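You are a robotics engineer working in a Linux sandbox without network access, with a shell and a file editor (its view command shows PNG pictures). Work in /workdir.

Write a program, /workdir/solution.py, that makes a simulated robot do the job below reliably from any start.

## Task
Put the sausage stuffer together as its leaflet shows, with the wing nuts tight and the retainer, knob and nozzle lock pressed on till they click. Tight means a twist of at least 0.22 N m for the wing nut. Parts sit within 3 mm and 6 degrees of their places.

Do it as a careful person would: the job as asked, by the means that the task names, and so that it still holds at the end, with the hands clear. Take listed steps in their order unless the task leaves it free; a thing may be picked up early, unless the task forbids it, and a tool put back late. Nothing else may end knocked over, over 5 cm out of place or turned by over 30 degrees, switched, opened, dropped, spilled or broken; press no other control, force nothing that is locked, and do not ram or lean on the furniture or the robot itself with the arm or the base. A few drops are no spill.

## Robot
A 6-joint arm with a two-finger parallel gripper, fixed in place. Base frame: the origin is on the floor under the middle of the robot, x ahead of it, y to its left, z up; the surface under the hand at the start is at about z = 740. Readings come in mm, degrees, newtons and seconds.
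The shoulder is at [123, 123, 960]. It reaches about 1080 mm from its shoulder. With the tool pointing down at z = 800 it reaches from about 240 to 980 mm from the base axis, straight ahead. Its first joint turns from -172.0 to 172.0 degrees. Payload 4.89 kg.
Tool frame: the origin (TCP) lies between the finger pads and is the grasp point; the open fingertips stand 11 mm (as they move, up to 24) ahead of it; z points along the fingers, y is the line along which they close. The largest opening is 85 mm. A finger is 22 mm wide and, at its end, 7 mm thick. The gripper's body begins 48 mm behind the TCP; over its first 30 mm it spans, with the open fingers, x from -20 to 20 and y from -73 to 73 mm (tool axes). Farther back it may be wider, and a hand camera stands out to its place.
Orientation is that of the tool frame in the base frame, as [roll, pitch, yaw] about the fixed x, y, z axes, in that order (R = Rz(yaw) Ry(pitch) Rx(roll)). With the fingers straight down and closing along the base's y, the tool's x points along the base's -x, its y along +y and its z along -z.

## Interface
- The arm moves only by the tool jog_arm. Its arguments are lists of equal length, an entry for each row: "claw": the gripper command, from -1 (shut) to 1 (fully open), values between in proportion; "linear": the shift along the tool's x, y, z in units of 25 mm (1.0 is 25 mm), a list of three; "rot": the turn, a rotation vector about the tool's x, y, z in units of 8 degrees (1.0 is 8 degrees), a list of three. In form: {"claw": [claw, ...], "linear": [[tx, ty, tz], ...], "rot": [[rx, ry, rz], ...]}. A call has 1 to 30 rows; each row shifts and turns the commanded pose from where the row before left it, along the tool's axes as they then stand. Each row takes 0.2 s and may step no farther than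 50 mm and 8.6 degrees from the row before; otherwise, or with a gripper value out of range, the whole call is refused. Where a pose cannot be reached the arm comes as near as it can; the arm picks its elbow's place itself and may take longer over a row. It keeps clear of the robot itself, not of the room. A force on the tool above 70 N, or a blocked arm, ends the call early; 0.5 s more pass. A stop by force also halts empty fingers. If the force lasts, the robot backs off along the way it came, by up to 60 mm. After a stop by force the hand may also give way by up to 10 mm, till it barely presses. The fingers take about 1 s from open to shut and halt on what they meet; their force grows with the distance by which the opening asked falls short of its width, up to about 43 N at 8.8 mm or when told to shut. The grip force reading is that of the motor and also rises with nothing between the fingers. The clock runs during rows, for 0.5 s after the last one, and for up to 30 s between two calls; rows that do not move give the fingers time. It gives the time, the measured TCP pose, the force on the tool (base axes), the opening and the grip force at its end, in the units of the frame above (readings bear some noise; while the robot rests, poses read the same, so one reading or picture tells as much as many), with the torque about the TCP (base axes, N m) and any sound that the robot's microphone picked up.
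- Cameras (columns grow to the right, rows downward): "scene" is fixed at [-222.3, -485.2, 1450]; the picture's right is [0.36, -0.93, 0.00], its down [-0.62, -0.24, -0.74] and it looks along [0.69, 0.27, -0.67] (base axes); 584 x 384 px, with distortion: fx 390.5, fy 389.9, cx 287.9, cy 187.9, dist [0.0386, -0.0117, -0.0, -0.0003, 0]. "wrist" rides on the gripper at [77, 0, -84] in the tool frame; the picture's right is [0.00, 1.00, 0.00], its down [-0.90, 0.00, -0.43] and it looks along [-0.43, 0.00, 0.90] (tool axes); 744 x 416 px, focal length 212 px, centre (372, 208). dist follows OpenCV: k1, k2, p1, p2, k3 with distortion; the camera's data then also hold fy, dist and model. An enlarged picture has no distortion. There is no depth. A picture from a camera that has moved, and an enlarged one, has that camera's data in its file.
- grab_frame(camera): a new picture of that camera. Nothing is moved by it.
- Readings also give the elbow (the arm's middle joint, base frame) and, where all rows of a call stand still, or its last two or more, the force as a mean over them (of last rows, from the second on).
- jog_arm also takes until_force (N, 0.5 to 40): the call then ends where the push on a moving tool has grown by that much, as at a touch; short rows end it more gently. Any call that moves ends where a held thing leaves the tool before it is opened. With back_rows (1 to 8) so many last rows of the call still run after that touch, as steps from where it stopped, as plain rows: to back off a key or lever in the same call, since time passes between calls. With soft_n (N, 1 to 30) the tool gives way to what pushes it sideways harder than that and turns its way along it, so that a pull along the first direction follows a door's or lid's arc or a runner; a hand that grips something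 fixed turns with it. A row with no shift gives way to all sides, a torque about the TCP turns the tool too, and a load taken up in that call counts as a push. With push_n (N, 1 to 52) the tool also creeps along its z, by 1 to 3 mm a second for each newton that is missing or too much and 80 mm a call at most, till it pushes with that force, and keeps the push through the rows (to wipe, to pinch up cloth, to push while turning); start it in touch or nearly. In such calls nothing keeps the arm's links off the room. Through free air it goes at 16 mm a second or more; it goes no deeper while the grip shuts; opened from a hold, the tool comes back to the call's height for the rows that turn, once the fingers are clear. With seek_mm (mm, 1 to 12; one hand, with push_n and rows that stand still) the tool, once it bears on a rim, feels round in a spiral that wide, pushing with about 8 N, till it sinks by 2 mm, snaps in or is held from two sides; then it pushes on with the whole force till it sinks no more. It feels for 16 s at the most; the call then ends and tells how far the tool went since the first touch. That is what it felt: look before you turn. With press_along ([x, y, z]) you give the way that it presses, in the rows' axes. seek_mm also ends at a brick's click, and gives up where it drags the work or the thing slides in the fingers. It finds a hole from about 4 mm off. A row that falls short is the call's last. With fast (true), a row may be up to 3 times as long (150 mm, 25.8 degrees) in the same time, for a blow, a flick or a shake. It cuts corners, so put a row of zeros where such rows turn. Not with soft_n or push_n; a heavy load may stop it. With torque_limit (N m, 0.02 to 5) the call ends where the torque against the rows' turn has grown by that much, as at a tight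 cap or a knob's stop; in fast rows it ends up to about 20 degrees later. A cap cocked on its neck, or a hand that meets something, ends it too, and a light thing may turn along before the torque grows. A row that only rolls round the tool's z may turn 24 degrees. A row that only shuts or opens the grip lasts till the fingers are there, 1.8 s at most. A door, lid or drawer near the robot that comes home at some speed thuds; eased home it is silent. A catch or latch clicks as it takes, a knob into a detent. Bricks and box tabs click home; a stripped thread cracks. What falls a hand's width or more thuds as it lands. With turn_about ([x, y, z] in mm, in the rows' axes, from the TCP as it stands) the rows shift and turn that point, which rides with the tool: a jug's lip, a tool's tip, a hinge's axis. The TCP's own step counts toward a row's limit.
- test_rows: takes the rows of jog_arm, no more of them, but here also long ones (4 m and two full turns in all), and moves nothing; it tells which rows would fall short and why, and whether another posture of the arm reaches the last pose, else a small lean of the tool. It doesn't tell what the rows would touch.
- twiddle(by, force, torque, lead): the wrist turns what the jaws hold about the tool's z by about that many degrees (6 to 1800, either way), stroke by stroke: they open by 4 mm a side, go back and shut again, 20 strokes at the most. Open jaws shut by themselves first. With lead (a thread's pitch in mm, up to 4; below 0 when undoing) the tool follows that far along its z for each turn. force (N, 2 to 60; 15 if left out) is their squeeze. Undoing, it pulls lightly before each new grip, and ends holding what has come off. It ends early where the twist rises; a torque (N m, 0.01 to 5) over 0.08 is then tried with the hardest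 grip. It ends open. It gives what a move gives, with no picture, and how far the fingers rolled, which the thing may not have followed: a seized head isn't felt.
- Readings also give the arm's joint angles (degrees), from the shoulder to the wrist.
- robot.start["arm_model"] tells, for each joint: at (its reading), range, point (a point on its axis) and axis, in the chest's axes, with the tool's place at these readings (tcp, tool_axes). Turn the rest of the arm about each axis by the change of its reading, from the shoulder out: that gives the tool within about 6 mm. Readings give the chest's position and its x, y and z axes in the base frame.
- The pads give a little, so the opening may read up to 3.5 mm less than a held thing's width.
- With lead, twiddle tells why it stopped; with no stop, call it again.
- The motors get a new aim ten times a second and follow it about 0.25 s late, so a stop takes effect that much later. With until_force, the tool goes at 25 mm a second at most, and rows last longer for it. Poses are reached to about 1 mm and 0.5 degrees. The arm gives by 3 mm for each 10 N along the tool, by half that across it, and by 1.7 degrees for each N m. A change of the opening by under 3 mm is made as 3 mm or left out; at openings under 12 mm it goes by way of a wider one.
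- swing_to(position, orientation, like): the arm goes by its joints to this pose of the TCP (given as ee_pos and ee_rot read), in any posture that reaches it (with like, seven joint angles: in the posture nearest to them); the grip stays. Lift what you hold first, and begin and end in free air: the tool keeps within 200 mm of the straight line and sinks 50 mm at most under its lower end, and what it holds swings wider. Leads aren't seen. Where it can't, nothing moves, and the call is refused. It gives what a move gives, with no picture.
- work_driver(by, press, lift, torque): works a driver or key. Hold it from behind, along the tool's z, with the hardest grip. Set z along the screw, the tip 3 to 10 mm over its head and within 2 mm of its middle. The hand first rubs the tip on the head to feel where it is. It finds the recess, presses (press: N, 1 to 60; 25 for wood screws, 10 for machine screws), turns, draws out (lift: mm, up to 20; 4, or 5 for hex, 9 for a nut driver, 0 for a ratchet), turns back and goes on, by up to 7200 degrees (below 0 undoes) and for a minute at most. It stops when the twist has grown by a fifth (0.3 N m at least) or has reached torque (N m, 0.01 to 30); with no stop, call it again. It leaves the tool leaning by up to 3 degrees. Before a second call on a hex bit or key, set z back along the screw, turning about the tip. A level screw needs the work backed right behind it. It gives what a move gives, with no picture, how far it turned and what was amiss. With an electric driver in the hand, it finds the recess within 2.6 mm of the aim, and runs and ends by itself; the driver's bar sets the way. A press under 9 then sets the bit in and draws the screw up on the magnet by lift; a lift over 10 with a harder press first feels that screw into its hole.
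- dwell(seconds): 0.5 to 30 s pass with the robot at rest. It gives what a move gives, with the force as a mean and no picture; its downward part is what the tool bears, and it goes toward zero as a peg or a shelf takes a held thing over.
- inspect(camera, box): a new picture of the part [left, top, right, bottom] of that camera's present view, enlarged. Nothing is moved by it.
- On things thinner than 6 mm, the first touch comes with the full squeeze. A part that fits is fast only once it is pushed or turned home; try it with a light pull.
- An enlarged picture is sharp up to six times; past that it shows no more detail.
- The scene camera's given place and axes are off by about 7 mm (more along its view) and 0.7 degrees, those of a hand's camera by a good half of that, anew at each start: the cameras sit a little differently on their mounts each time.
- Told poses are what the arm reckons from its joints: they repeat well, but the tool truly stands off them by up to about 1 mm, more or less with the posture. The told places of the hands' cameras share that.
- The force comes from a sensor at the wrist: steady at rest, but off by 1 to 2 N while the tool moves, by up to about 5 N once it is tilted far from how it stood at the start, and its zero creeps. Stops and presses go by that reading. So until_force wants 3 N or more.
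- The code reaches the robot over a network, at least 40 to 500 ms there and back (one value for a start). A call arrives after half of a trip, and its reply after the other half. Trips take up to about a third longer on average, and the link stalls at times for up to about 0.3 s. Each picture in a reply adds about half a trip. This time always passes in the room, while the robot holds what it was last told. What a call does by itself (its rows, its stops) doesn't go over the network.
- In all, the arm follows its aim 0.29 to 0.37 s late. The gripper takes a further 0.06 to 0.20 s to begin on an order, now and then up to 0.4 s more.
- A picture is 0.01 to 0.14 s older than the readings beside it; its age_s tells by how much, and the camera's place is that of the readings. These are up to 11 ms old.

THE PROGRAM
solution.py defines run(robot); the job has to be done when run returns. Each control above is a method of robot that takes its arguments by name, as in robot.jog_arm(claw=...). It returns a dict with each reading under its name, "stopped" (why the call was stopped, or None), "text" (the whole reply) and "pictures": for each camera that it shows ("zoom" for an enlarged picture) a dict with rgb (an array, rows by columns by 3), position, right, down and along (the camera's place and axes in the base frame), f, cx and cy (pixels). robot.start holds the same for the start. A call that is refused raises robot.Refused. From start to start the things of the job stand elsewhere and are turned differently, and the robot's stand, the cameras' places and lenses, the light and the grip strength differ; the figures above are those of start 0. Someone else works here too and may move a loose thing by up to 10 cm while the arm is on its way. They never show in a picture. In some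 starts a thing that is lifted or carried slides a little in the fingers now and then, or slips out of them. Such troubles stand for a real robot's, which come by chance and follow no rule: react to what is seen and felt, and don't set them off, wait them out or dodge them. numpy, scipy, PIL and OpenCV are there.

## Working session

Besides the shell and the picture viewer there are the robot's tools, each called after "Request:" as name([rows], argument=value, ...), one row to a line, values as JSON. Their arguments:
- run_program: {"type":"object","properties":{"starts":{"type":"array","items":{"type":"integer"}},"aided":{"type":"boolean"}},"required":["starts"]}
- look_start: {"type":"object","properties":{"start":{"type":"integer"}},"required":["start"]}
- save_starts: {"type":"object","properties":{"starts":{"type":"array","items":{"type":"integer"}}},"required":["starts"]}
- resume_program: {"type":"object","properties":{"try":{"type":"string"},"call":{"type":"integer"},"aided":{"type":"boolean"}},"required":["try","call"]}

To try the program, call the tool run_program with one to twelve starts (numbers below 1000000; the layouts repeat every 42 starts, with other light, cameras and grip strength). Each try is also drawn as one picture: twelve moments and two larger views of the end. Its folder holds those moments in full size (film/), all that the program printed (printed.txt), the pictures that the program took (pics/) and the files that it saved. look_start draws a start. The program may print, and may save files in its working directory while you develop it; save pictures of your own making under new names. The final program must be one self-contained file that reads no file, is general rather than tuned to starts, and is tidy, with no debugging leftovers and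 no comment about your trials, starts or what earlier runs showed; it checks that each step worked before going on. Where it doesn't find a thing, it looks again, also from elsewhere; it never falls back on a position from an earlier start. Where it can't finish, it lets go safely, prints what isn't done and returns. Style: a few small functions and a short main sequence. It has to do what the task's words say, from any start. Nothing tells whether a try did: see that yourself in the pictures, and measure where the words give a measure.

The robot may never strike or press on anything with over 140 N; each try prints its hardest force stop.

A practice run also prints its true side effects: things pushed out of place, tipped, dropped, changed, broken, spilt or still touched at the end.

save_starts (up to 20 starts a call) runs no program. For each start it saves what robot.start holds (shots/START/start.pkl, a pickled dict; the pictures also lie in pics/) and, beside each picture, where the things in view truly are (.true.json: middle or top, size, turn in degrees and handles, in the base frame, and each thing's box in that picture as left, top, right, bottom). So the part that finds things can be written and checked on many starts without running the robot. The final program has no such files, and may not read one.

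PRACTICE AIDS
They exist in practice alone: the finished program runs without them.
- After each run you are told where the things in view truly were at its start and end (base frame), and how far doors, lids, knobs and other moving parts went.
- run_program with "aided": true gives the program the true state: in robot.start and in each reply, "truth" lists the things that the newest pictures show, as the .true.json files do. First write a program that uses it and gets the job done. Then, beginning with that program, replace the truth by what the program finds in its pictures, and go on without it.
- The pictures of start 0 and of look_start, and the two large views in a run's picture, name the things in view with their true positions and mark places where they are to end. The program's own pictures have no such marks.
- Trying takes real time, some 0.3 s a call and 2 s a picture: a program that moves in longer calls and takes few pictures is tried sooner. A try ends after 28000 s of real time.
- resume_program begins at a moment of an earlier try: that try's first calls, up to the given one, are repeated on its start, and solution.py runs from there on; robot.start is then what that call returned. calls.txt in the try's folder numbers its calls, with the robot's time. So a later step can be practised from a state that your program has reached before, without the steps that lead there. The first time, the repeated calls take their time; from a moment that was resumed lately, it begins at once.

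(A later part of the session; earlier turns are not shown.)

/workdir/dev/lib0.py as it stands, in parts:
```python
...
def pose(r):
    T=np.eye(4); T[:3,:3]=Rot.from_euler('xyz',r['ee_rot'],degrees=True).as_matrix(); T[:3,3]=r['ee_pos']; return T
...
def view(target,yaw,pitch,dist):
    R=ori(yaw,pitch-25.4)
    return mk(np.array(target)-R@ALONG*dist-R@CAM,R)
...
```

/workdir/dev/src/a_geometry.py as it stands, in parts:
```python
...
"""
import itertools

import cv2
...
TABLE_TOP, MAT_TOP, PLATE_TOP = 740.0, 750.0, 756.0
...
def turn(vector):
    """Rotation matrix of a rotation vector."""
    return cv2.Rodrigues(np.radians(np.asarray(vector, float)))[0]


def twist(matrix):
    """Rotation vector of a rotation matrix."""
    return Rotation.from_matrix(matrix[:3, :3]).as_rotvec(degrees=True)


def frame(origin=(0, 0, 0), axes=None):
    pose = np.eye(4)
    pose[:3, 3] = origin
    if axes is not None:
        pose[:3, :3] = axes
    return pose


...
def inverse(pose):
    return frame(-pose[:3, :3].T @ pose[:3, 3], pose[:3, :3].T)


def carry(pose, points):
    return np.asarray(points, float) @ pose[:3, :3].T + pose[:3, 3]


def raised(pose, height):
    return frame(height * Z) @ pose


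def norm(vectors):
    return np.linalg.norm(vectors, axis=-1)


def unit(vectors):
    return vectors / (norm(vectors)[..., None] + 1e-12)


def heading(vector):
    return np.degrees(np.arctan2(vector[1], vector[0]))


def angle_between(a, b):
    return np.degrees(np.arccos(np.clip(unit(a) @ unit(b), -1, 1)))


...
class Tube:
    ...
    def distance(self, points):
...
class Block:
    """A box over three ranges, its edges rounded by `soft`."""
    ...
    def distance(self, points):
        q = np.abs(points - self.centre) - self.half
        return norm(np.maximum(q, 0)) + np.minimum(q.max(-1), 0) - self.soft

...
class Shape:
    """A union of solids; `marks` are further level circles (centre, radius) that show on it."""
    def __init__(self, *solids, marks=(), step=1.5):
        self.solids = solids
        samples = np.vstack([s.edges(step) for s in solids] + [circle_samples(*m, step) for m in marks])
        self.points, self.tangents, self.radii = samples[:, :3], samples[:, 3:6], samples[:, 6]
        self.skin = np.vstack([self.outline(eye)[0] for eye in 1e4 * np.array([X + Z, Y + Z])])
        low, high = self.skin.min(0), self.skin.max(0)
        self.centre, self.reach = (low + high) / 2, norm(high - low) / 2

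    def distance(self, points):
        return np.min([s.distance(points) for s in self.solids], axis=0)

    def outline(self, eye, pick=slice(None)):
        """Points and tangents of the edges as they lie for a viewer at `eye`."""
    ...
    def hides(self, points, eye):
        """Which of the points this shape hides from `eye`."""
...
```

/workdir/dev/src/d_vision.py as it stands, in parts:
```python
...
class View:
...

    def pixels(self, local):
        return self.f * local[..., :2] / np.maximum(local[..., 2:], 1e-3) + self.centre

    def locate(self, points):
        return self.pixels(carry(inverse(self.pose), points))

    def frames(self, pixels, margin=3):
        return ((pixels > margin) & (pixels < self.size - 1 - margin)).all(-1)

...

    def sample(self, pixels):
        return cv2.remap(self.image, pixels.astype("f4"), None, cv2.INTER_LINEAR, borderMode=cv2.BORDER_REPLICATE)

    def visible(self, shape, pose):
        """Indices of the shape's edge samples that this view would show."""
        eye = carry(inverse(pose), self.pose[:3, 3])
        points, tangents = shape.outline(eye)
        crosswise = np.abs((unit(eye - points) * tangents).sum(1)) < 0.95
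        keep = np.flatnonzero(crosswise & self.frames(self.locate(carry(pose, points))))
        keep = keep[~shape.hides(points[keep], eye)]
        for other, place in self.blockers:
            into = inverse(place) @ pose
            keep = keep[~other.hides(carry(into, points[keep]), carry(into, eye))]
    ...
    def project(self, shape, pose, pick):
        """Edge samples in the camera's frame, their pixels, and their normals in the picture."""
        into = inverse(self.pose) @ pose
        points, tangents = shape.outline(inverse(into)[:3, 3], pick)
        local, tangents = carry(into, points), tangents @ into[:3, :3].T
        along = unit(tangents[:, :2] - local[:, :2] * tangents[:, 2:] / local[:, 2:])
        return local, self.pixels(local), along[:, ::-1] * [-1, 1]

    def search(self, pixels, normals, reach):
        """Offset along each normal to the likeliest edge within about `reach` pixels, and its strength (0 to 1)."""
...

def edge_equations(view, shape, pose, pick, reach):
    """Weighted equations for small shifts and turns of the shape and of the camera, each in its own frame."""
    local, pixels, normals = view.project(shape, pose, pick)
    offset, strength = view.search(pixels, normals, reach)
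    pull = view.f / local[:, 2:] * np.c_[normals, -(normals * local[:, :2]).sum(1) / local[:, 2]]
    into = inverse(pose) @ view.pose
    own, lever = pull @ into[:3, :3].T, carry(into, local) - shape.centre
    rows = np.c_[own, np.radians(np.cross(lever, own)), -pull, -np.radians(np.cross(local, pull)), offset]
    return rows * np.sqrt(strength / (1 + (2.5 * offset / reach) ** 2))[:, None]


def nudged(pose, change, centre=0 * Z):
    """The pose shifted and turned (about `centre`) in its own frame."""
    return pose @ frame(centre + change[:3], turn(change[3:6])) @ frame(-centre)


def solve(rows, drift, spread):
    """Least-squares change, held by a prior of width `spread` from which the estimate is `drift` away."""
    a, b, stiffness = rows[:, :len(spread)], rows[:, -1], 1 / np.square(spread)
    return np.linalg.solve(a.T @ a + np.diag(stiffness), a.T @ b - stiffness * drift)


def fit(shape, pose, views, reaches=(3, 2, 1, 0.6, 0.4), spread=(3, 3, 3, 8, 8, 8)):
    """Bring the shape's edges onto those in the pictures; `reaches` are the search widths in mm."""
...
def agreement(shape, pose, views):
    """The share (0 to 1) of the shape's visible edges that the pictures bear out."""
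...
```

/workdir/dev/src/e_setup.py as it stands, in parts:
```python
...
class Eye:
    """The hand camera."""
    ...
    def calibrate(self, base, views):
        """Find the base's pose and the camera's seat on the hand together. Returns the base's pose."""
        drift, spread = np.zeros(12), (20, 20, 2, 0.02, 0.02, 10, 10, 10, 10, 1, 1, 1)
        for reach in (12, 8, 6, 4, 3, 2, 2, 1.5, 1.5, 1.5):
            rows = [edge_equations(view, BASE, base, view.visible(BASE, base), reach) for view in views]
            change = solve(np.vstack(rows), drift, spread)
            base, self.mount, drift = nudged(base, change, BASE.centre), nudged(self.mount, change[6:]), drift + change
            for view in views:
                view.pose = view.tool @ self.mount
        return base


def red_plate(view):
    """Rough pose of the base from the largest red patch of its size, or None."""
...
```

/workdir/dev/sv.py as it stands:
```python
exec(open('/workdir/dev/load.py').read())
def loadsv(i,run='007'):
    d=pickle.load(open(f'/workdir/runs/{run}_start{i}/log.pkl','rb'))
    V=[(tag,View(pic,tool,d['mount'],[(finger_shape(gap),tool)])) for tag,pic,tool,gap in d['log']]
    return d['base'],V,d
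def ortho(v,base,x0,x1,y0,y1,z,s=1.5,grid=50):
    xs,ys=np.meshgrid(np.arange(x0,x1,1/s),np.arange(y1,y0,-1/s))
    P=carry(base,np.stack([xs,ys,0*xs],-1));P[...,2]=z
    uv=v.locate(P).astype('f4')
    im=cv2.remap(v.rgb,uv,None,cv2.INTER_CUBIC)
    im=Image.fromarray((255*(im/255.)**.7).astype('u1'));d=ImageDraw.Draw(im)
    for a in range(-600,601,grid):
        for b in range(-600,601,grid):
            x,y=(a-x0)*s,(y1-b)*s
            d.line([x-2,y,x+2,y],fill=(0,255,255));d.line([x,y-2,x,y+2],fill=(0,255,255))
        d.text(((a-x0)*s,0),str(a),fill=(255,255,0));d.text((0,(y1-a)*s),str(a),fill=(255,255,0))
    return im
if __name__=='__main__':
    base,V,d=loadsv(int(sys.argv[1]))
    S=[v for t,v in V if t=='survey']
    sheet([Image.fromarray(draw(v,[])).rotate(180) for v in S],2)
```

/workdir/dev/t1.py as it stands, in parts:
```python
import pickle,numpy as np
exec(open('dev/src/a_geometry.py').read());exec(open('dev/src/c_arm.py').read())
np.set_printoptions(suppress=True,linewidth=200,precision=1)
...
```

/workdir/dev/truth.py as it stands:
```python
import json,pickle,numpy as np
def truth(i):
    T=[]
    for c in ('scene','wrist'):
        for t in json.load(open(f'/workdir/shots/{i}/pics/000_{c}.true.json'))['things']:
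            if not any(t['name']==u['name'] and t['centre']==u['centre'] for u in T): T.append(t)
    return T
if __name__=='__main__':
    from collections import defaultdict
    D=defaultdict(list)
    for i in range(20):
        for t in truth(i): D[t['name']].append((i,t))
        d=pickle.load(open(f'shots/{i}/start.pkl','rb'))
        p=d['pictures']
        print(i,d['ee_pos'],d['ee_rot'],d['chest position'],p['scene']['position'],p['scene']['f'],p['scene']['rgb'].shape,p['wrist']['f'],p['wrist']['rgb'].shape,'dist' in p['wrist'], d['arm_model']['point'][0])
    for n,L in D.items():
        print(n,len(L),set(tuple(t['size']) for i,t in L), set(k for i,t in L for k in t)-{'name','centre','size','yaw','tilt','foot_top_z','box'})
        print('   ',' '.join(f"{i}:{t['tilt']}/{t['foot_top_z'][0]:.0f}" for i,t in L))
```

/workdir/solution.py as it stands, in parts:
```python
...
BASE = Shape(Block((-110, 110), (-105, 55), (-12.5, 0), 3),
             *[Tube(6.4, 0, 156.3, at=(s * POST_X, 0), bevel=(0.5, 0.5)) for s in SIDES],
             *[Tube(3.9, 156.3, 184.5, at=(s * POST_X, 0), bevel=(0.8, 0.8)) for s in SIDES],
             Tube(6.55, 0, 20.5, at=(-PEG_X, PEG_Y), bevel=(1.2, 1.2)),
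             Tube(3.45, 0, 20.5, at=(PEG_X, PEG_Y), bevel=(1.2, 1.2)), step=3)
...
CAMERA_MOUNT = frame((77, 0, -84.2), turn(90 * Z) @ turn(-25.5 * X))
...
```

View /workdir/dev/m.png

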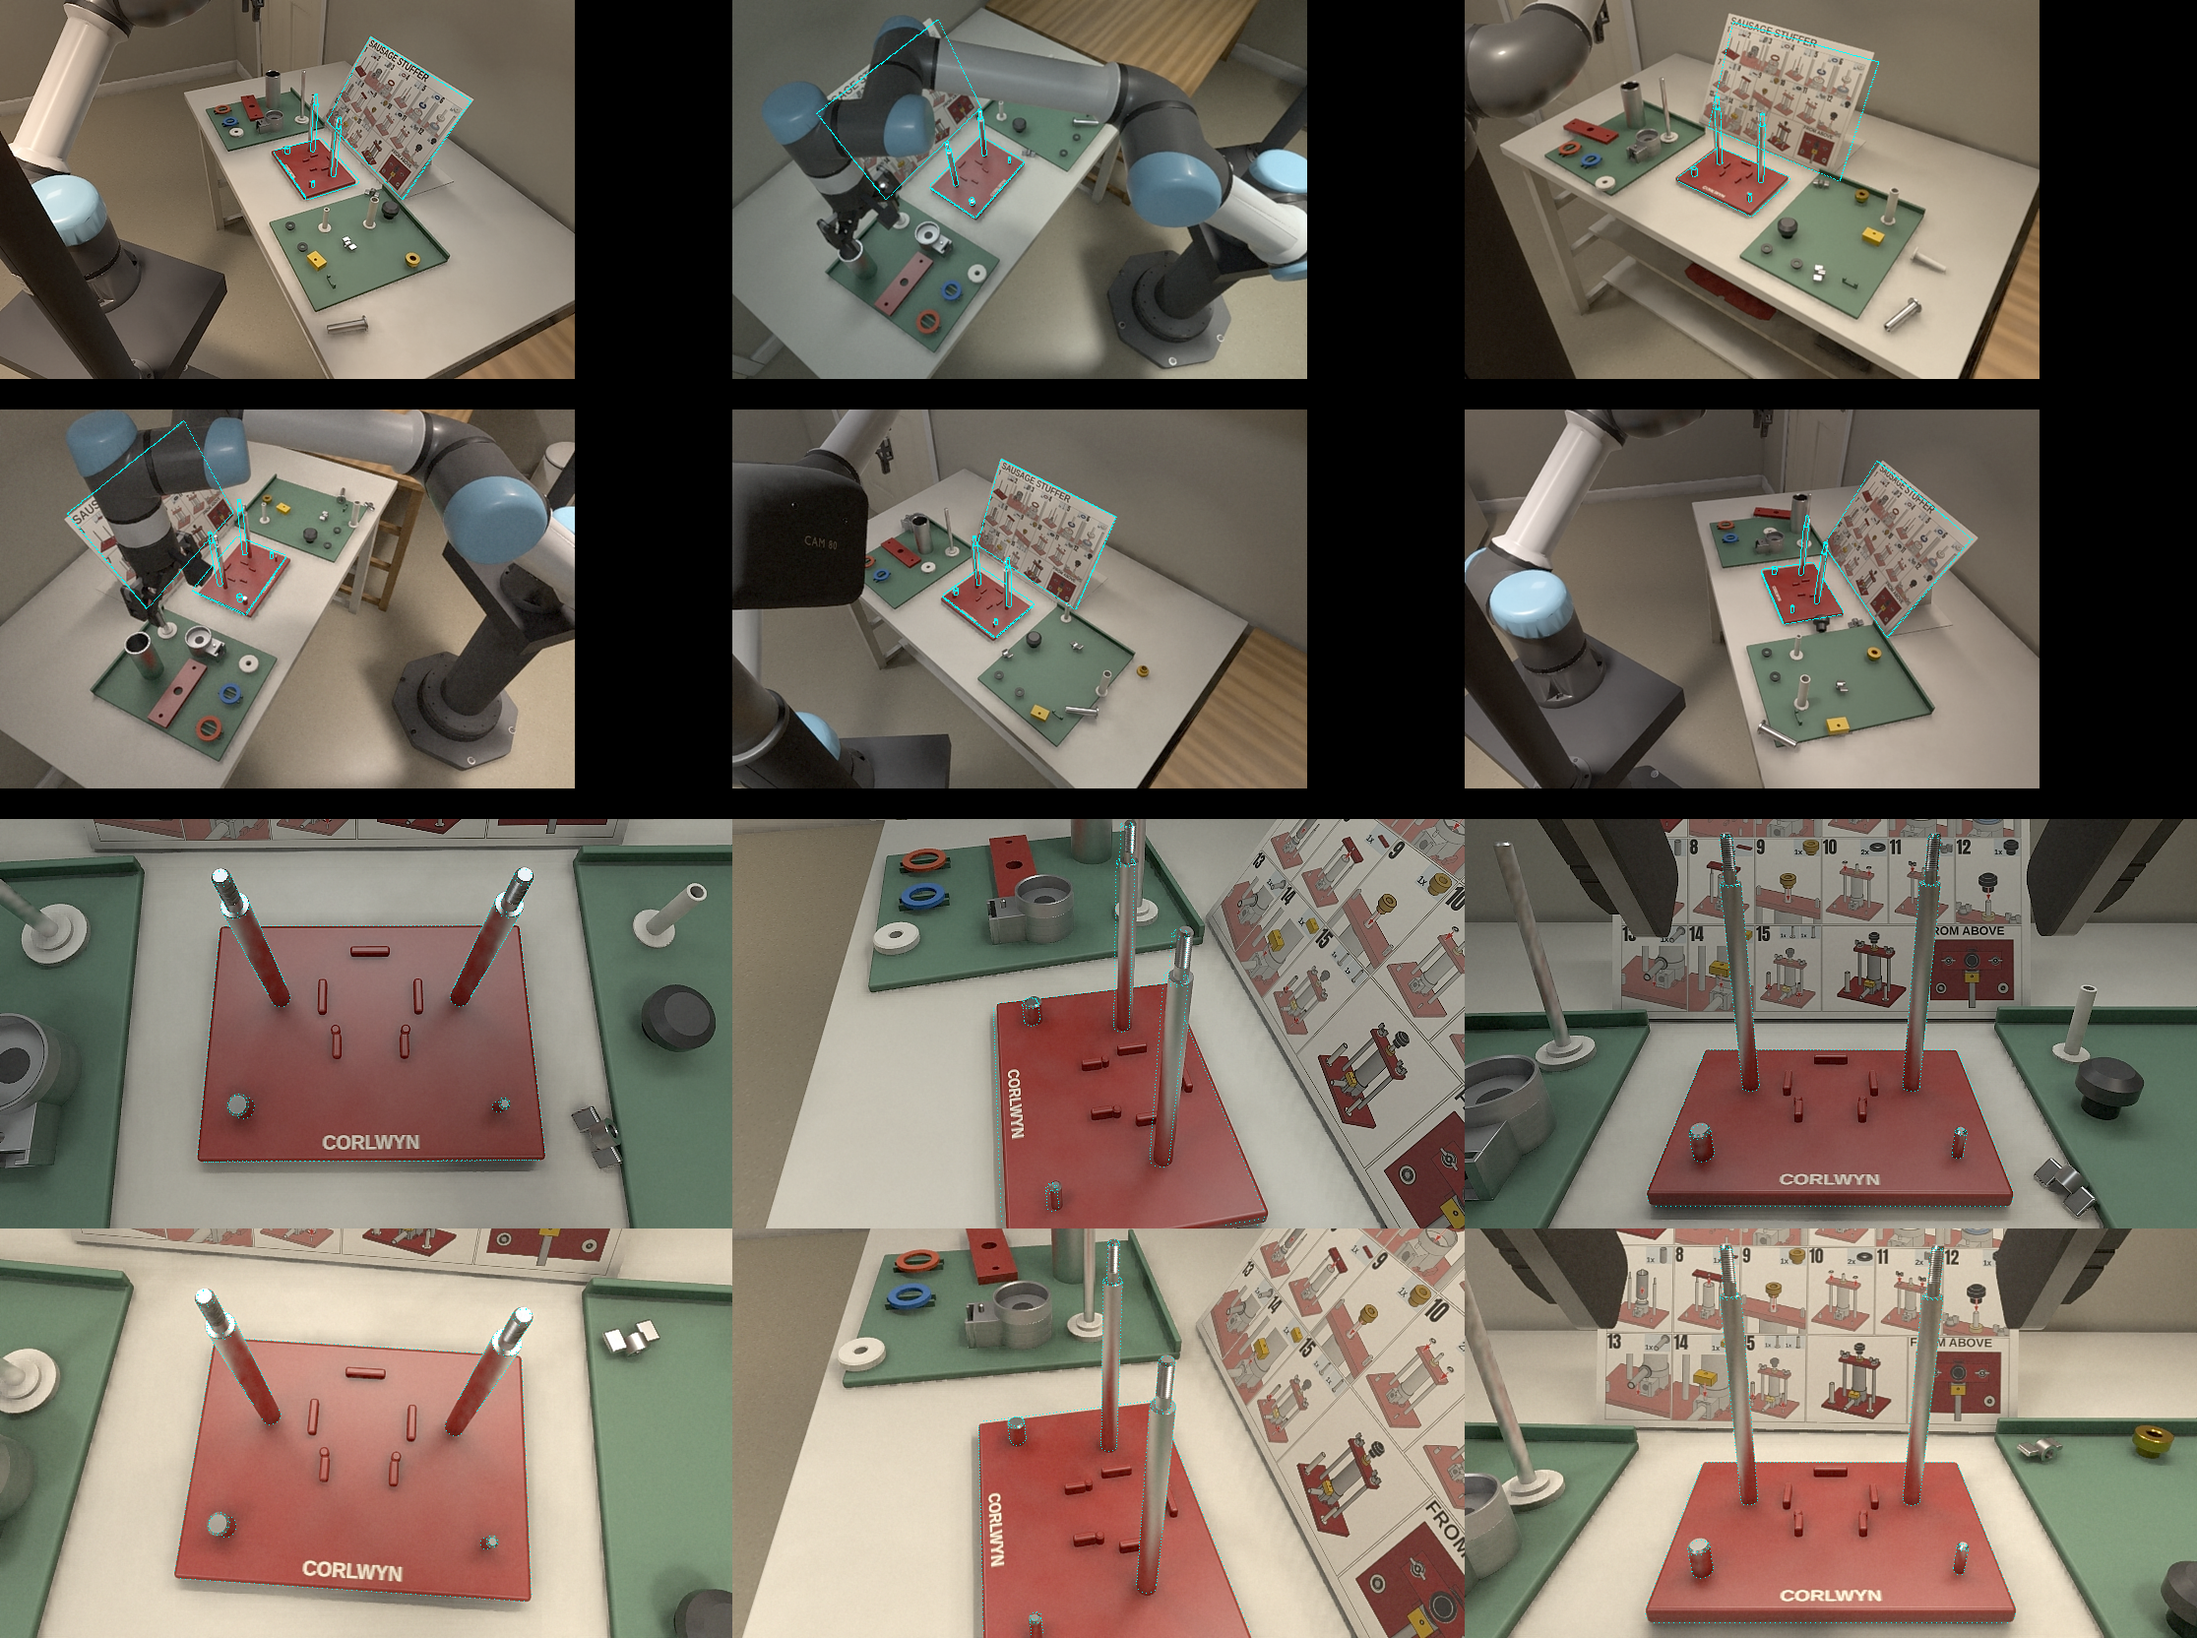

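```bash
cd /workdir/dev; python - <<'EOF'
p='src/b_models.py';s=open(p).read()
s=s.replace("MAT = Shape(Block((-128, 128), (-163, 163), (-10, 0), 1), Block((-128, 128), (157, 163), (0, 16), 1), step=6)",
"MAT = Shape(Block((-130, 130), (-165, 165), (-10, 0), 1), Block((-130, 130), (159, 165), (-10, 15), 1), step=6)")
open(p,'w').write(s)
p='src/a_geometry.py';s=open(p).read()
s=s.replace("import itertools\n","import functools\nimport itertools\n")
s=s.rstrip('\n')+'''

    @functools.cache
    def facing(self, direction):
        """Indices of some edge samples that show from far off in this direction."""
        eye = self.centre + 400 * unit(np.array(direction, float))
        points, tangents = self.outline(eye)
        keep = np.flatnonzero(np.abs(tangents @ unit(eye - self.centre)) < 0.9)
        keep = np.random.default_rng(0).permutation(keep)[:400]
        return keep[~self.hides(points[keep], eye)][:90]

'''
open(p,'w').write(s)
p='src/d_vision.py';s=open(p).read()
s=s.replace('''    def pixels(self, local):''','''    @functools.cached_property
    def paints(self):
        """A mask for each colour of the kit."""
        red, green, blue = np.log(np.moveaxis(self.image, 2, 0) + 4)
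        greenness, warmth = green - (red + blue) / 2, red - blue
        return {"red": (warmth > 0.45) & (greenness < -0.1), "yellow": (warmth > 0.45) & (greenness > 0.1),
                "blue": warmth < -0.5, "grey": (np.abs(warmth) < 0.45) & (np.abs(greenness - 0.02) < 0.11)}

    @functools.cached_property
    def grain(self):
        """The way the edges run near each pixel, as vectors of twice their angle, up to 1 long."""
        level = np.log(self.image + 20)
        dx, dy = (cv2.Sobel(level, cv2.CV_32F, k, 1 - k) / 8 for k in (1, 0))
        field = np.dstack([(dx * dx - dy * dy).mean(2), (2 * dx * dy).mean(2)])
        field = cv2.GaussianBlur(field / (norm(field)[..., None] + 0.015 ** 2), (0, 0), 1.6)
        return field / np.maximum(norm(field)[..., None], 0.6)

    def pixels(self, local):''')
s=s.replace('''    def sample(self, pixels):
        return cv2.remap(self.image, pixels.astype("f4"), None, cv2.INTER_LINEAR, borderMode=cv2.BORDER_REPLICATE)
''','''    def sample(self, pixels):
        return cv2.remap(self.image, pixels.astype("f4"), None, cv2.INTER_LINEAR, borderMode=cv2.BORDER_REPLICATE)

    def match(self, shape, pose, shifts):
        """How well the shape's outline lies on the picture's edges after each of the shifts (up to 1)."""
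        toward = unit(carry(inverse(pose), self.pose[:3, 3]) - shape.centre)
        local, _, normals = self.project(shape, pose, shape.facing(tuple(np.round(4 * toward))))
        pixels = self.pixels(local.astype("f4") + (shifts @ self.pose[:3, :3]).astype("f4")[:, None]).astype("f4")
        grain = cv2.remap(self.grain, pixels, None, cv2.INTER_NEAREST)
        doubled = np.c_[normals[:, 0] ** 2 - normals[:, 1] ** 2, 2 * normals[:, 0] * normals[:, 1]]
        return grain.reshape(len(shifts), -1) @ doubled.ravel() / len(local)
''')
s=s.rstrip('\n')+'''


def lattice(*ranges):
    """All points with a coordinate from each range."""
    return np.array(list(itertools.product(*ranges)), float)


def slide(shape, pose, views, shifts, turns=(0,)):
    """The pose, turned about the vertical and shifted by one of those given, that matches best."""
    poses = [frame(pose[:3, 3], turn(angle * Z) @ pose[:3, :3]) for angle in turns]
    scores = np.array([sum(view.match(shape, turned, shifts) for view in views) for turned in poses])
    which, where = np.unravel_index(scores.argmax(), scores.shape)
    return frame(shifts[where]) @ poses[which]

'''
open(p,'w').write(s)
p='src/e_setup.py';s=open(p).read()
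s=s.replace('''        drift, spread = np.zeros(12), (20, 20, 2, 0.02, 0.02, 10, 10, 10, 10, 1, 1, 1)
        for reach in (12, 8, 6, 4, 3, 2, 2, 1.5, 1.5, 1.5):
            rows = [edge_equations(view, BASE, base, view.visible(BASE, base), reach) for view in views]
            change = solve(np.vstack(rows), drift, spread)
''','''        drift, spread = np.zeros(12), (20, 20, 2, 0.02, 0.02, 10, 10, 10, 10, 1, 1, 1)
        for reach in (None, 4, 3, 2, 2, 1.5, 1.5, 1.5):
            rows = [edge_equations(view, BASE, base, view.visible(BASE, base), reach) if reach else
                    shift_equations(view, BASE, base) for view in views]
            change = solve(np.vstack(rows), drift, spread)
''')
open(p,'w').write(s)
p='src/d_vision.py';s=open(p).read()
old=s[s.index('def edge_equations'):s.index('def nudged')]
new='''def equations(view, shape, pose, local, normals, offsets):
    """How small shifts and turns of the shape and of the camera, each in its own frame, move edges by `offsets`."""
    pull = view.f / local[:, 2:] * np.c_[normals, -(normals * local[:, :2]).sum(1) / local[:, 2]]
    into = inverse(pose) @ view.pose
    own, lever = pull @ into[:3, :3].T, carry(into, local) - shape.centre
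    return np.c_[own, np.radians(np.cross(lever, own)), -pull, -np.radians(np.cross(local, pull)), offsets]


def edge_equations(view, shape, pose, pick, reach):
    """Weighted equations that take the picked edge samples to the edges found within `reach` pixels."""
    local, pixels, normals = view.project(shape, pose, pick)
    offsets, strength = view.search(pixels, normals, reach)
    weights = np.sqrt(strength / (1 + (2.5 * offsets / reach) ** 2))
    return equations(view, shape, pose, local, normals, offsets) * weights[:, None]


def shift_equations(view, shape, pose):
    """Equations that take the shape to where this view alone shows it, up to 16 mm away."""
    shifts = lattice(range(-16, 17), range(-16, 17), range(-9, 10, 3)) @ view.pose[:3, :3].T
    seen, pick = fit(shape, slide(shape, pose, [view], shifts), [view], (2, 1)), view.visible(shape, pose)
    local, pixels, normals = view.project(shape, pose, pick)
    return equations(view, shape, pose, local, normals, ((view.project(shape, seen, pick)[1] - pixels) * normals).sum(1))


'''
s=s.replace(old,new)
open(p,'w').write(s)
EOF
cat > t10.py <<'EOF'
exec(open('/workdir/dev/sv.py').read().split("if __name__")[0])
for i in (0,2,3,4,5,7,8,9,10,11,13,17):
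    t=time.time();base,V,d=loadsv(i);W=[v for t,v in V if t in('first','cal')]
    eye=Eye.__new__(Eye);eye.mount=CAMERA_MOUNT
    for v in W: v.pose=v.tool@eye.mount
    b=fit(BASE, red_plate(W[0]), W[:1], (10,6,3,2), (20,20,2,.02,.02,10))
    b=eye.calibrate(b,W);m=inverse(CAMERA_MOUNT)@eye.mount
    print(i,b[:3,3],round(heading(b[:3,0]),2),m[:3,3],twist(m),np.array([agreement(BASE,b,[v]) for v in W]),round(time.time()-t,1))
    d['base'],d['mount']=b,eye.mount;pickle.dump(d,open(f'/workdir/runs/007_start{i}/log.pkl','wb'))
EOF
python t10.py
```

```text
0 [ 628.45 -275.21  755.32] -134.99 [-1.21 -4.15 -3.71] [-0.25  0.09 -0.2 ] [0.88 0.88 0.87 0.9  0.88 0.87 0.83] 1.7
2 [ 487.52 -346.54  755.15] -135.07 [-0.59 -3.07  0.28] [ 0.02 -0.19 -0.05] [0.88 0.84 0.85 0.86 0.82 0.83 0.85] 1.5
3 [ 698.96 -275.58  755.24] -135.14 [ 5.85  0.78 -0.33] [-0.39 -0.12  0.31] [0.92 0.84 0.88 0.91 0.9  0.89 0.87] 1.5
4 [ 594.46 -309.28  755.66] -134.91 [-0.65  3.48  3.61] [-0.09  0.   -0.01] [0.91 0.86 0.87 0.92 0.87 0.87 0.9 ] 1.5
5 [ 735.03 -381.59  755.46] -135.0 [-3.78 -0.4   5.48] [ 0.13 -0.32 -0.01] [0.9  0.87 0.85 0.86 0.88 0.88 0.84] 1.4
7 [ 734.32 -311.05  755.64] -135.04 [-0.14 -0.46 -0.53] [ 0.19  0.25 -0.17] [0.89 0.84 0.89 0.91 0.88 0.87 0.87] 1.4
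8 [ 593.63 -452.4   755.89] -135.07 [ 1.98  2.41 -5.75] [ 0.08 -0.29  0.22] [0.88 0.87 0.88 0.89 0.88 0.86 0.86] 1.8
9 [ 594.72 -309.86  755.29] -134.91 [-0.64  2.31 -0.77] [ 0.21 -0.17 -0.46] [0.87 0.79 0.85 0.85 0.81 0.84 0.72] 2.0
10 [ 770.53 -345.43  755.33] -134.94 [2.33 1.27 1.29] [ 0.02  0.1  -0.06] [0.89 0.82 0.86 0.86 0.84 0.86] 1.3
11 [ 628.58 -275.49  755.09] -135.0 [ 0.65 -1.08  3.28] [ 0.07  0.1  -0.09] [0.89 0.82 0.84 0.86 0.85 0.85 0.84] 1.4
13 [ 628.   -345.88  755.14] -135.19 [ 3.78  1.53 -0.52] [0.06 0.07 0.42] [0.87 0.8  0.86 0.89 0.84 0.87 0.82] 2.1
17 [ 662.5  -239.68  755.46] -135.16 [-3.23 -1.78 -5.59] [-0.06 -0.18  0.39] [0.89 0.84 0.86 0.88 0.87 0.88 0.81] 1.6
```

```bash
cd /workdir/dev; cat > src/f_find.py <<'EOF'


# ---------------------------------------------------------------- finding parts

class Part:
    def __init__(self, kind, pose, score=1.0):
        self.kind, self.shape, self.pose, self.score = kind, kind.shape, pose, score

    @property
    def centre(self):
        return carry(self.pose, self.shape.centre)

    def overlaps(self, shape, pose):
        return (shape.distance(carry(inverse(pose) @ self.pose, self.shape.core)) < 0.5).mean() > 0.1


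def resting_axes(kind, thorough):
    """The ways in which the kind commonly rests or, if thorough, in which it may."""
    step = min(24, np.degrees(5 / kind.shape.reach))
    for tilt in range(0, 181, 20 if not kind.symmetry else 30) if thorough else kind.tilts:
        upright = tilt % 180 == 0
        for roll in range(0, kind.symmetry, 30) if thorough and kind.symmetry and not upright else [0]:
            for yaw in np.arange(0, (kind.symmetry or 1) if upright else 360, step):
                yield turn(yaw * Z) @ turn(tilt * X) @ turn(roll * Z)


def best_views(views, point):
    """From each place of the camera, the view that has the point nearest to its middle."""
    chosen = {}
    for view in sorted(views, key=lambda view: np.abs(view.locate(point) / view.size - 0.5).max()):
        if view.frames(view.locate(point), 10):
            chosen.setdefault(tuple(np.round(view.pose[:3, 3] / 25)), view)
    return list(chosen.values())


def likeness(kind, pose, views):
    """How well the pictures bear out a part of this kind at this pose, in outline and colour (0 to 1)."""
    points = carry(pose, kind.shape.core)
    painted = [view.holds(view.paints[kind.paint], points) for view in views] if kind.paint else [[1]]
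    return agreement(kind.shape, pose, views) * min(1, 0.3 + np.concatenate(painted).mean())


def proposals(kind, tiles, views, thorough):
    """Rough poses of the kind, the best first and at most one in each tile."""
    shape, found = kind.shape, []
    shifts = lattice(*[np.linspace(-24, 24, 17)] * 2, [0])
    poses = [frame(axes=axes) @ frame(-shape.centre) for axes in resting_axes(kind, thorough)]
    poses = [raised(pose, (TABLE_TOP + MAT_TOP) / 2 + 2 - carry(pose, shape.skin)[:, 2].min()) for pose in poses]
    for tile in tiles:
        middle = np.array([*tile, carry(poses[0], shape.centre)[2]])
        near = best_views(views, middle)[:2]
        if near and all(view.holds(view.busy(kind.paint), middle + shifts).sum() > 3 for view in near):
            placed = [frame([*tile, 0]) @ pose for pose in poses]
            scores = np.array([sum(view.match(shape, pose, shifts) for view in near) for pose in placed]) / len(near)
            which, where = np.unravel_index(scores.argmax(), scores.shape)
            found.append((scores.max(), frame(shifts[where]) @ placed[which]))
    return sorted(found, key=lambda entry: -entry[0])


def candidates(kind, tiles, views, thorough=False):
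    """Parts of this kind that the views may show, the likeliest first."""
    parts = []
    for rough, pose in proposals(kind, tiles, views, thorough)[:3 + kind.count]:
        near = best_views(views, carry(pose, kind.shape.centre))
        pose = fit(kind.shape, pose, near, spread=(5, 5, 5, 12, 12, 12))
        parts.append(Part(kind, pose, likeness(kind, pose, near)))
        parts[-1].rough = rough
    return sorted(parts, key=lambda part: -part.score)
EOF
python - <<'EOF'
p='/workdir/dev/src/d_vision.py';s=open(p).read()
s=s.replace('''    def pixels(self, local):''','''    @functools.cache
    def busy(self, paint):
        """A mask of the edges that border on the paint."""
        edges = norm(self.grain) > 0.6
        return edges & (cv2.dilate(self.paints[paint].astype("u1"), np.ones((3, 3), "u1")) > 0) if paint else edges

    def holds(self, mask, points):
        """The mask's value at each of the points that lie in the picture."""
        pixels = self.locate(points)
        columns, rows = pixels[self.frames(pixels)].round().astype(int).T
        return mask[rows, columns]

    def pixels(self, local):''')
s=s.replace('''def lattice(*ranges):
    """All points with a coordinate from each range."""
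    return np.array(list(itertools.product(*ranges)), float)


''','')
open(p,'w').write(s)
p='/workdir/dev/src/a_geometry.py';s=open(p).read()
s=s.replace('''def angle_between''','''def lattice(*ranges):
    """All points with a coordinate from each range."""
    return np.array(list(itertools.product(*ranges)), float)


def angle_between''')
s=s.replace('''norm(high - low) / 2
''','''norm(high - low) / 2
        scatter = np.random.default_rng(0).uniform(low, high, (2000, 3))
        self.core = scatter[self.distance(scatter) < -0.5][:100]
''')
s=s.replace("[:90]","[:70]")
open(p,'w').write(s)
EOF
cat > t11.py <<'EOF'
exec(open('/workdir/dev/sv.py').read().split("if __name__")[0])
from truth import truth
for i in map(int,sys.argv[1:]):
    base,V,d=loadsv(i);S=[v for t,v in V if t=='survey'];T=truth(i)
    xs=np.arange(135,540,50);tiles=carry(base,lattice(np.r_[-xs,xs],np.arange(-230,100,50),[0]))[:,:2]
    print('start',i);t0=time.time();R={}
    for k in KINDS:
        t=time.time();C=candidates(k,tiles,S);R[k.name]=[(c.pose,c.score,c.rough) for c in C]
        tc=np.array([u['centre'] for u in T if u['name']==k.name]).reshape(-1,3)
        print(f'{k.name:14}{time.time()-t:4.1f}s',' | '.join(f"{c.score:.2f}({c.rough:.2f}) d={norm(tc-c.centre).min() if len(tc) else -1:.0f} t={angle_between(c.pose[:3,2],Z):.0f}" for c in C),[u['tilt'] for u in T if u['name']==k.name])
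    print(time.time()-t0);pickle.dump(R,open(f'/tmp/cand{i}.pkl','wb'))
EOF
export OMP_NUM_THREADS=1; (python t11.py 0 3 > /tmp/a.txt &  python t11.py 2 9 > /tmp/b.txt; wait); cat /tmp/a.txt /tmp/b.txt
```

```text
start 0
outlet cup    17.8s 0.81(0.71) d=0 t=0 | 0.58(0.68) d=25 t=1 | 0.58(0.68) d=26 t=1 | 0.08(0.46) d=201 t=1 [0]
gasket         0.3s 0.83(0.81) d=1 t=1 | 0.23(0.33) d=114 t=1 | 0.22(0.57) d=10 t=7 | 0.18(0.32) d=116 t=12 [0]
plunger        0.6s 0.83(0.75) d=1 t=0 | 0.41(0.58) d=7 t=0 | 0.17(0.70) d=236 t=1 | 0.12(0.54) d=271 t=1 [0]
piston seal    0.2s 0.80(0.78) d=0 t=1 | 0.25(0.54) d=16 t=3 | 0.16(0.14) d=19 t=7 [0]
retainer disc  6.4s 0.66(0.88) d=1 t=4 | 0.44(0.72) d=223 t=24 | 0.11(0.72) d=147 t=24 | 0.11(0.72) d=146 t=22 [0]
barrel         0.6s 0.83(0.88) d=0 t=0 | 0.46(0.55) d=4 t=1 | 0.25(0.35) d=172 t=1 | 0.23(0.37) d=172 t=1 [0]
cross head     2.1s 0.98(0.80) d=1 t=3 | 0.65(0.48) d=8 t=2 | 0.13(0.46) d=217 t=4 | 0.13(0.44) d=238 t=4 [0]
guide bush     1.7s 0.62(0.86) d=4 t=20 | 0.49(0.58) d=14 t=60 | 0.15(0.56) d=239 t=173 | 0.14(0.51) d=192 t=90 [0]
washer         0.4s 0.90(0.64) d=1 t=6 | 0.88(0.66) d=3 t=9 | 0.83(0.72) d=3 t=10 | 0.50(0.52) d=86 t=9 | 0.25(0.49) d=568 t=23 [0, 0]
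wing nut       7.2s 0.50(0.49) d=7 t=83 | 0.38(0.46) d=5 t=98 | 0.20(0.46) d=437 t=90 | 0.13(0.42) d=529 t=86 | 0.13(0.42) d=613 t=86 [90, 90]
palm knob     14.2s 0.91(0.89) d=0 t=0 | 0.34(0.66) d=485 t=8 | 0.17(0.68) d=598 t=12 | 0.12(0.63) d=677 t=11 [0]
steel nozzle  17.3s 0.49(0.65) d=17 t=97 | 0.36(0.64) d=13 t=102 | 0.33(0.54) d=734 t=103 | 0.20(0.54) d=375 t=90 [103]
nozzle lock    0.4s 0.78(0.84) d=-1 t=2 | 0.77(0.78) d=-1 t=7 | 0.33(0.46) d=-1 t=9 | 0.25(0.33) d=-1 t=4 []
wide nozzle    9.6s 0.50(0.50) d=109 t=2 | 0.48(0.48) d=108 t=2 | 0.40(0.60) d=271 t=89 | 0.18(0.48) d=693 t=93 [0]
thin nozzle    7.9s 0.85(0.80) d=1 t=0 | 0.85(0.67) d=1 t=0 | 0.59(0.54) d=251 t=96 | 0.30(0.56) d=127 t=96 [0]
86.60579013824463
start 3
outlet cup    12.9s 0.84(0.72) d=1 t=0 | 0.62(0.71) d=27 t=0 | 0.61(0.73) d=26 t=0 | 0.09(0.44) d=202 t=2 [0]
gasket         0.3s 0.82(0.87) d=3 t=0 | 0.22(0.46) d=11 t=8 | 0.21(0.33) d=112 t=11 | 0.19(0.34) d=148 t=10 [0]
plunger        0.5s 0.88(0.75) d=1 t=0 | 0.88(0.79) d=1 t=0 | 0.22(0.53) d=249 t=1 | 0.17(0.73) d=234 t=1 [0]
piston seal    0.2s 0.84(0.82) d=2 t=4 | 0.19(0.50) d=12 t=18 | 0.07(0.13) d=47 t=4 | 0.04(0.23) d=69 t=5 [0]
retainer disc  5.6s 0.72(0.93) d=0 t=4 | 0.45(0.73) d=249 t=25 | 0.42(0.70) d=248 t=22 | 0.11(0.67) d=153 t=22 [0]
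barrel         0.5s 0.81(0.84) d=2 t=0 | 0.68(0.34) d=3 t=0 | 0.22(0.28) d=218 t=1 | 0.21(0.33) d=211 t=0 [0]
cross head     2.2s 0.87(0.87) d=2 t=3 | 0.56(0.46) d=13 t=3 | 0.14(0.45) d=202 t=7 | 0.14(0.48) d=200 t=7 [0]
guide bush     2.1s 0.81(0.88) d=1 t=2 | 0.47(0.49) d=114 t=118 | 0.41(0.68) d=7 t=30 | 0.22(0.63) d=76 t=119 [0]
washer         0.4s 0.94(0.70) d=1 t=6 | 0.93(0.69) d=1 t=4 | 0.58(0.48) d=10 t=8 | 0.57(0.47) d=483 t=10 | 0.23(0.54) d=551 t=22 [0, 0]
wing nut       6.4s 0.72(0.49) d=1 t=2 | 0.50(0.49) d=8 t=6 | 0.43(0.45) d=124 t=96 | 0.41(0.44) d=125 t=84 | 0.10(0.46) d=148 t=82 [134, 0]
palm knob     12.0s 0.88(0.94) d=1 t=0 | 0.55(0.60) d=458 t=4 | 0.33(0.73) d=422 t=4 | 0.11(0.61) d=595 t=10 [0]
steel nozzle  15.7s 0.62(0.66) d=275 t=83 | 0.52(0.58) d=275 t=82 | 0.33(0.54) d=243 t=89 | 0.30(0.55) d=8 t=104 [16]
nozzle lock    0.6s 0.39(0.67) d=-1 t=12 | 0.37(0.37) d=-1 t=7 | 0.30(0.44) d=-1 t=6 | 0.24(0.41) d=-1 t=8 []
wide nozzle    8.9s 0.69(0.58) d=5 t=94 | 0.25(0.52) d=288 t=97 | 0.21(0.46) d=930 t=96 | 0.16(0.52) d=279 t=98 [94]
thin nozzle    8.6s 0.48(0.58) d=266 t=92 | 0.42(0.53) d=258 t=99 | 0.36(0.58) d=243 t=104 | 0.32(0.57) d=169 t=97 [0]
76.9119222164154
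start 2
outlet cup    14.6s 0.74(0.76) d=1 t=1 | 0.52(0.68) d=27 t=0 | 0.07(0.49) d=203 t=3 | 0.05(0.45) d=143 t=3 [0]
gasket         0.3s 0.83(0.82) d=1 t=1 | 0.19(0.33) d=146 t=8 | 0.17(0.31) d=152 t=5 | 0.13(0.67) d=85 t=17 [0]
plunger        0.6s 0.78(0.73) d=1 t=0 | 0.77(0.77) d=1 t=0 | 0.14(0.75) d=270 t=0 | 0.08(0.55) d=269 t=1 [0]
piston seal    0.2s 0.74(0.79) d=2 t=10 | 0.71(0.72) d=6 t=17 | 0.06(0.09) d=42 t=12 [0]
retainer disc  7.3s 0.64(0.98) d=1 t=4 | 0.63(0.95) d=1 t=4 | 0.10(0.70) d=166 t=25 | 0.10(0.69) d=83 t=22 [0]
barrel         1.0s 0.86(0.77) d=0 t=0 | 0.86(0.82) d=0 t=0 | 0.17(0.31) d=133 t=1 | 0.15(0.33) d=268 t=1 [0]
cross head     2.8s 0.62(0.50) d=13 t=6 | 0.60(0.54) d=20 t=5 | 0.57(0.51) d=13 t=8 | 0.09(0.48) d=269 t=6 [0]Traceback (most recent call last):
  File "/workdir/dev/t11.py", line 8, in <module>
    t=time.time();C=candidates(k,tiles,S);R[k.name]=[(c.pose,c.score,c.rough) for c in C]
                    ~~~~~~~~~~^^^^^^^^^^^
  File "/workdir/dev/src/f_find.py", line 66, in candidates
    parts.append(Part(kind, pose, likeness(kind, pose, near)))
                                  ~~~~~~~~^^^^^^^^^^^^^^^^^^
  File "/workdir/dev/src/f_find.py", line 40, in likeness
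    return agreement(kind.shape, pose, views) * min(1, 0.3 + np.concatenate(painted).mean())
                                                             ~~~~~~~~~~~~~~^^^^^^^^^
ValueError: need at least one array to concatenate
```

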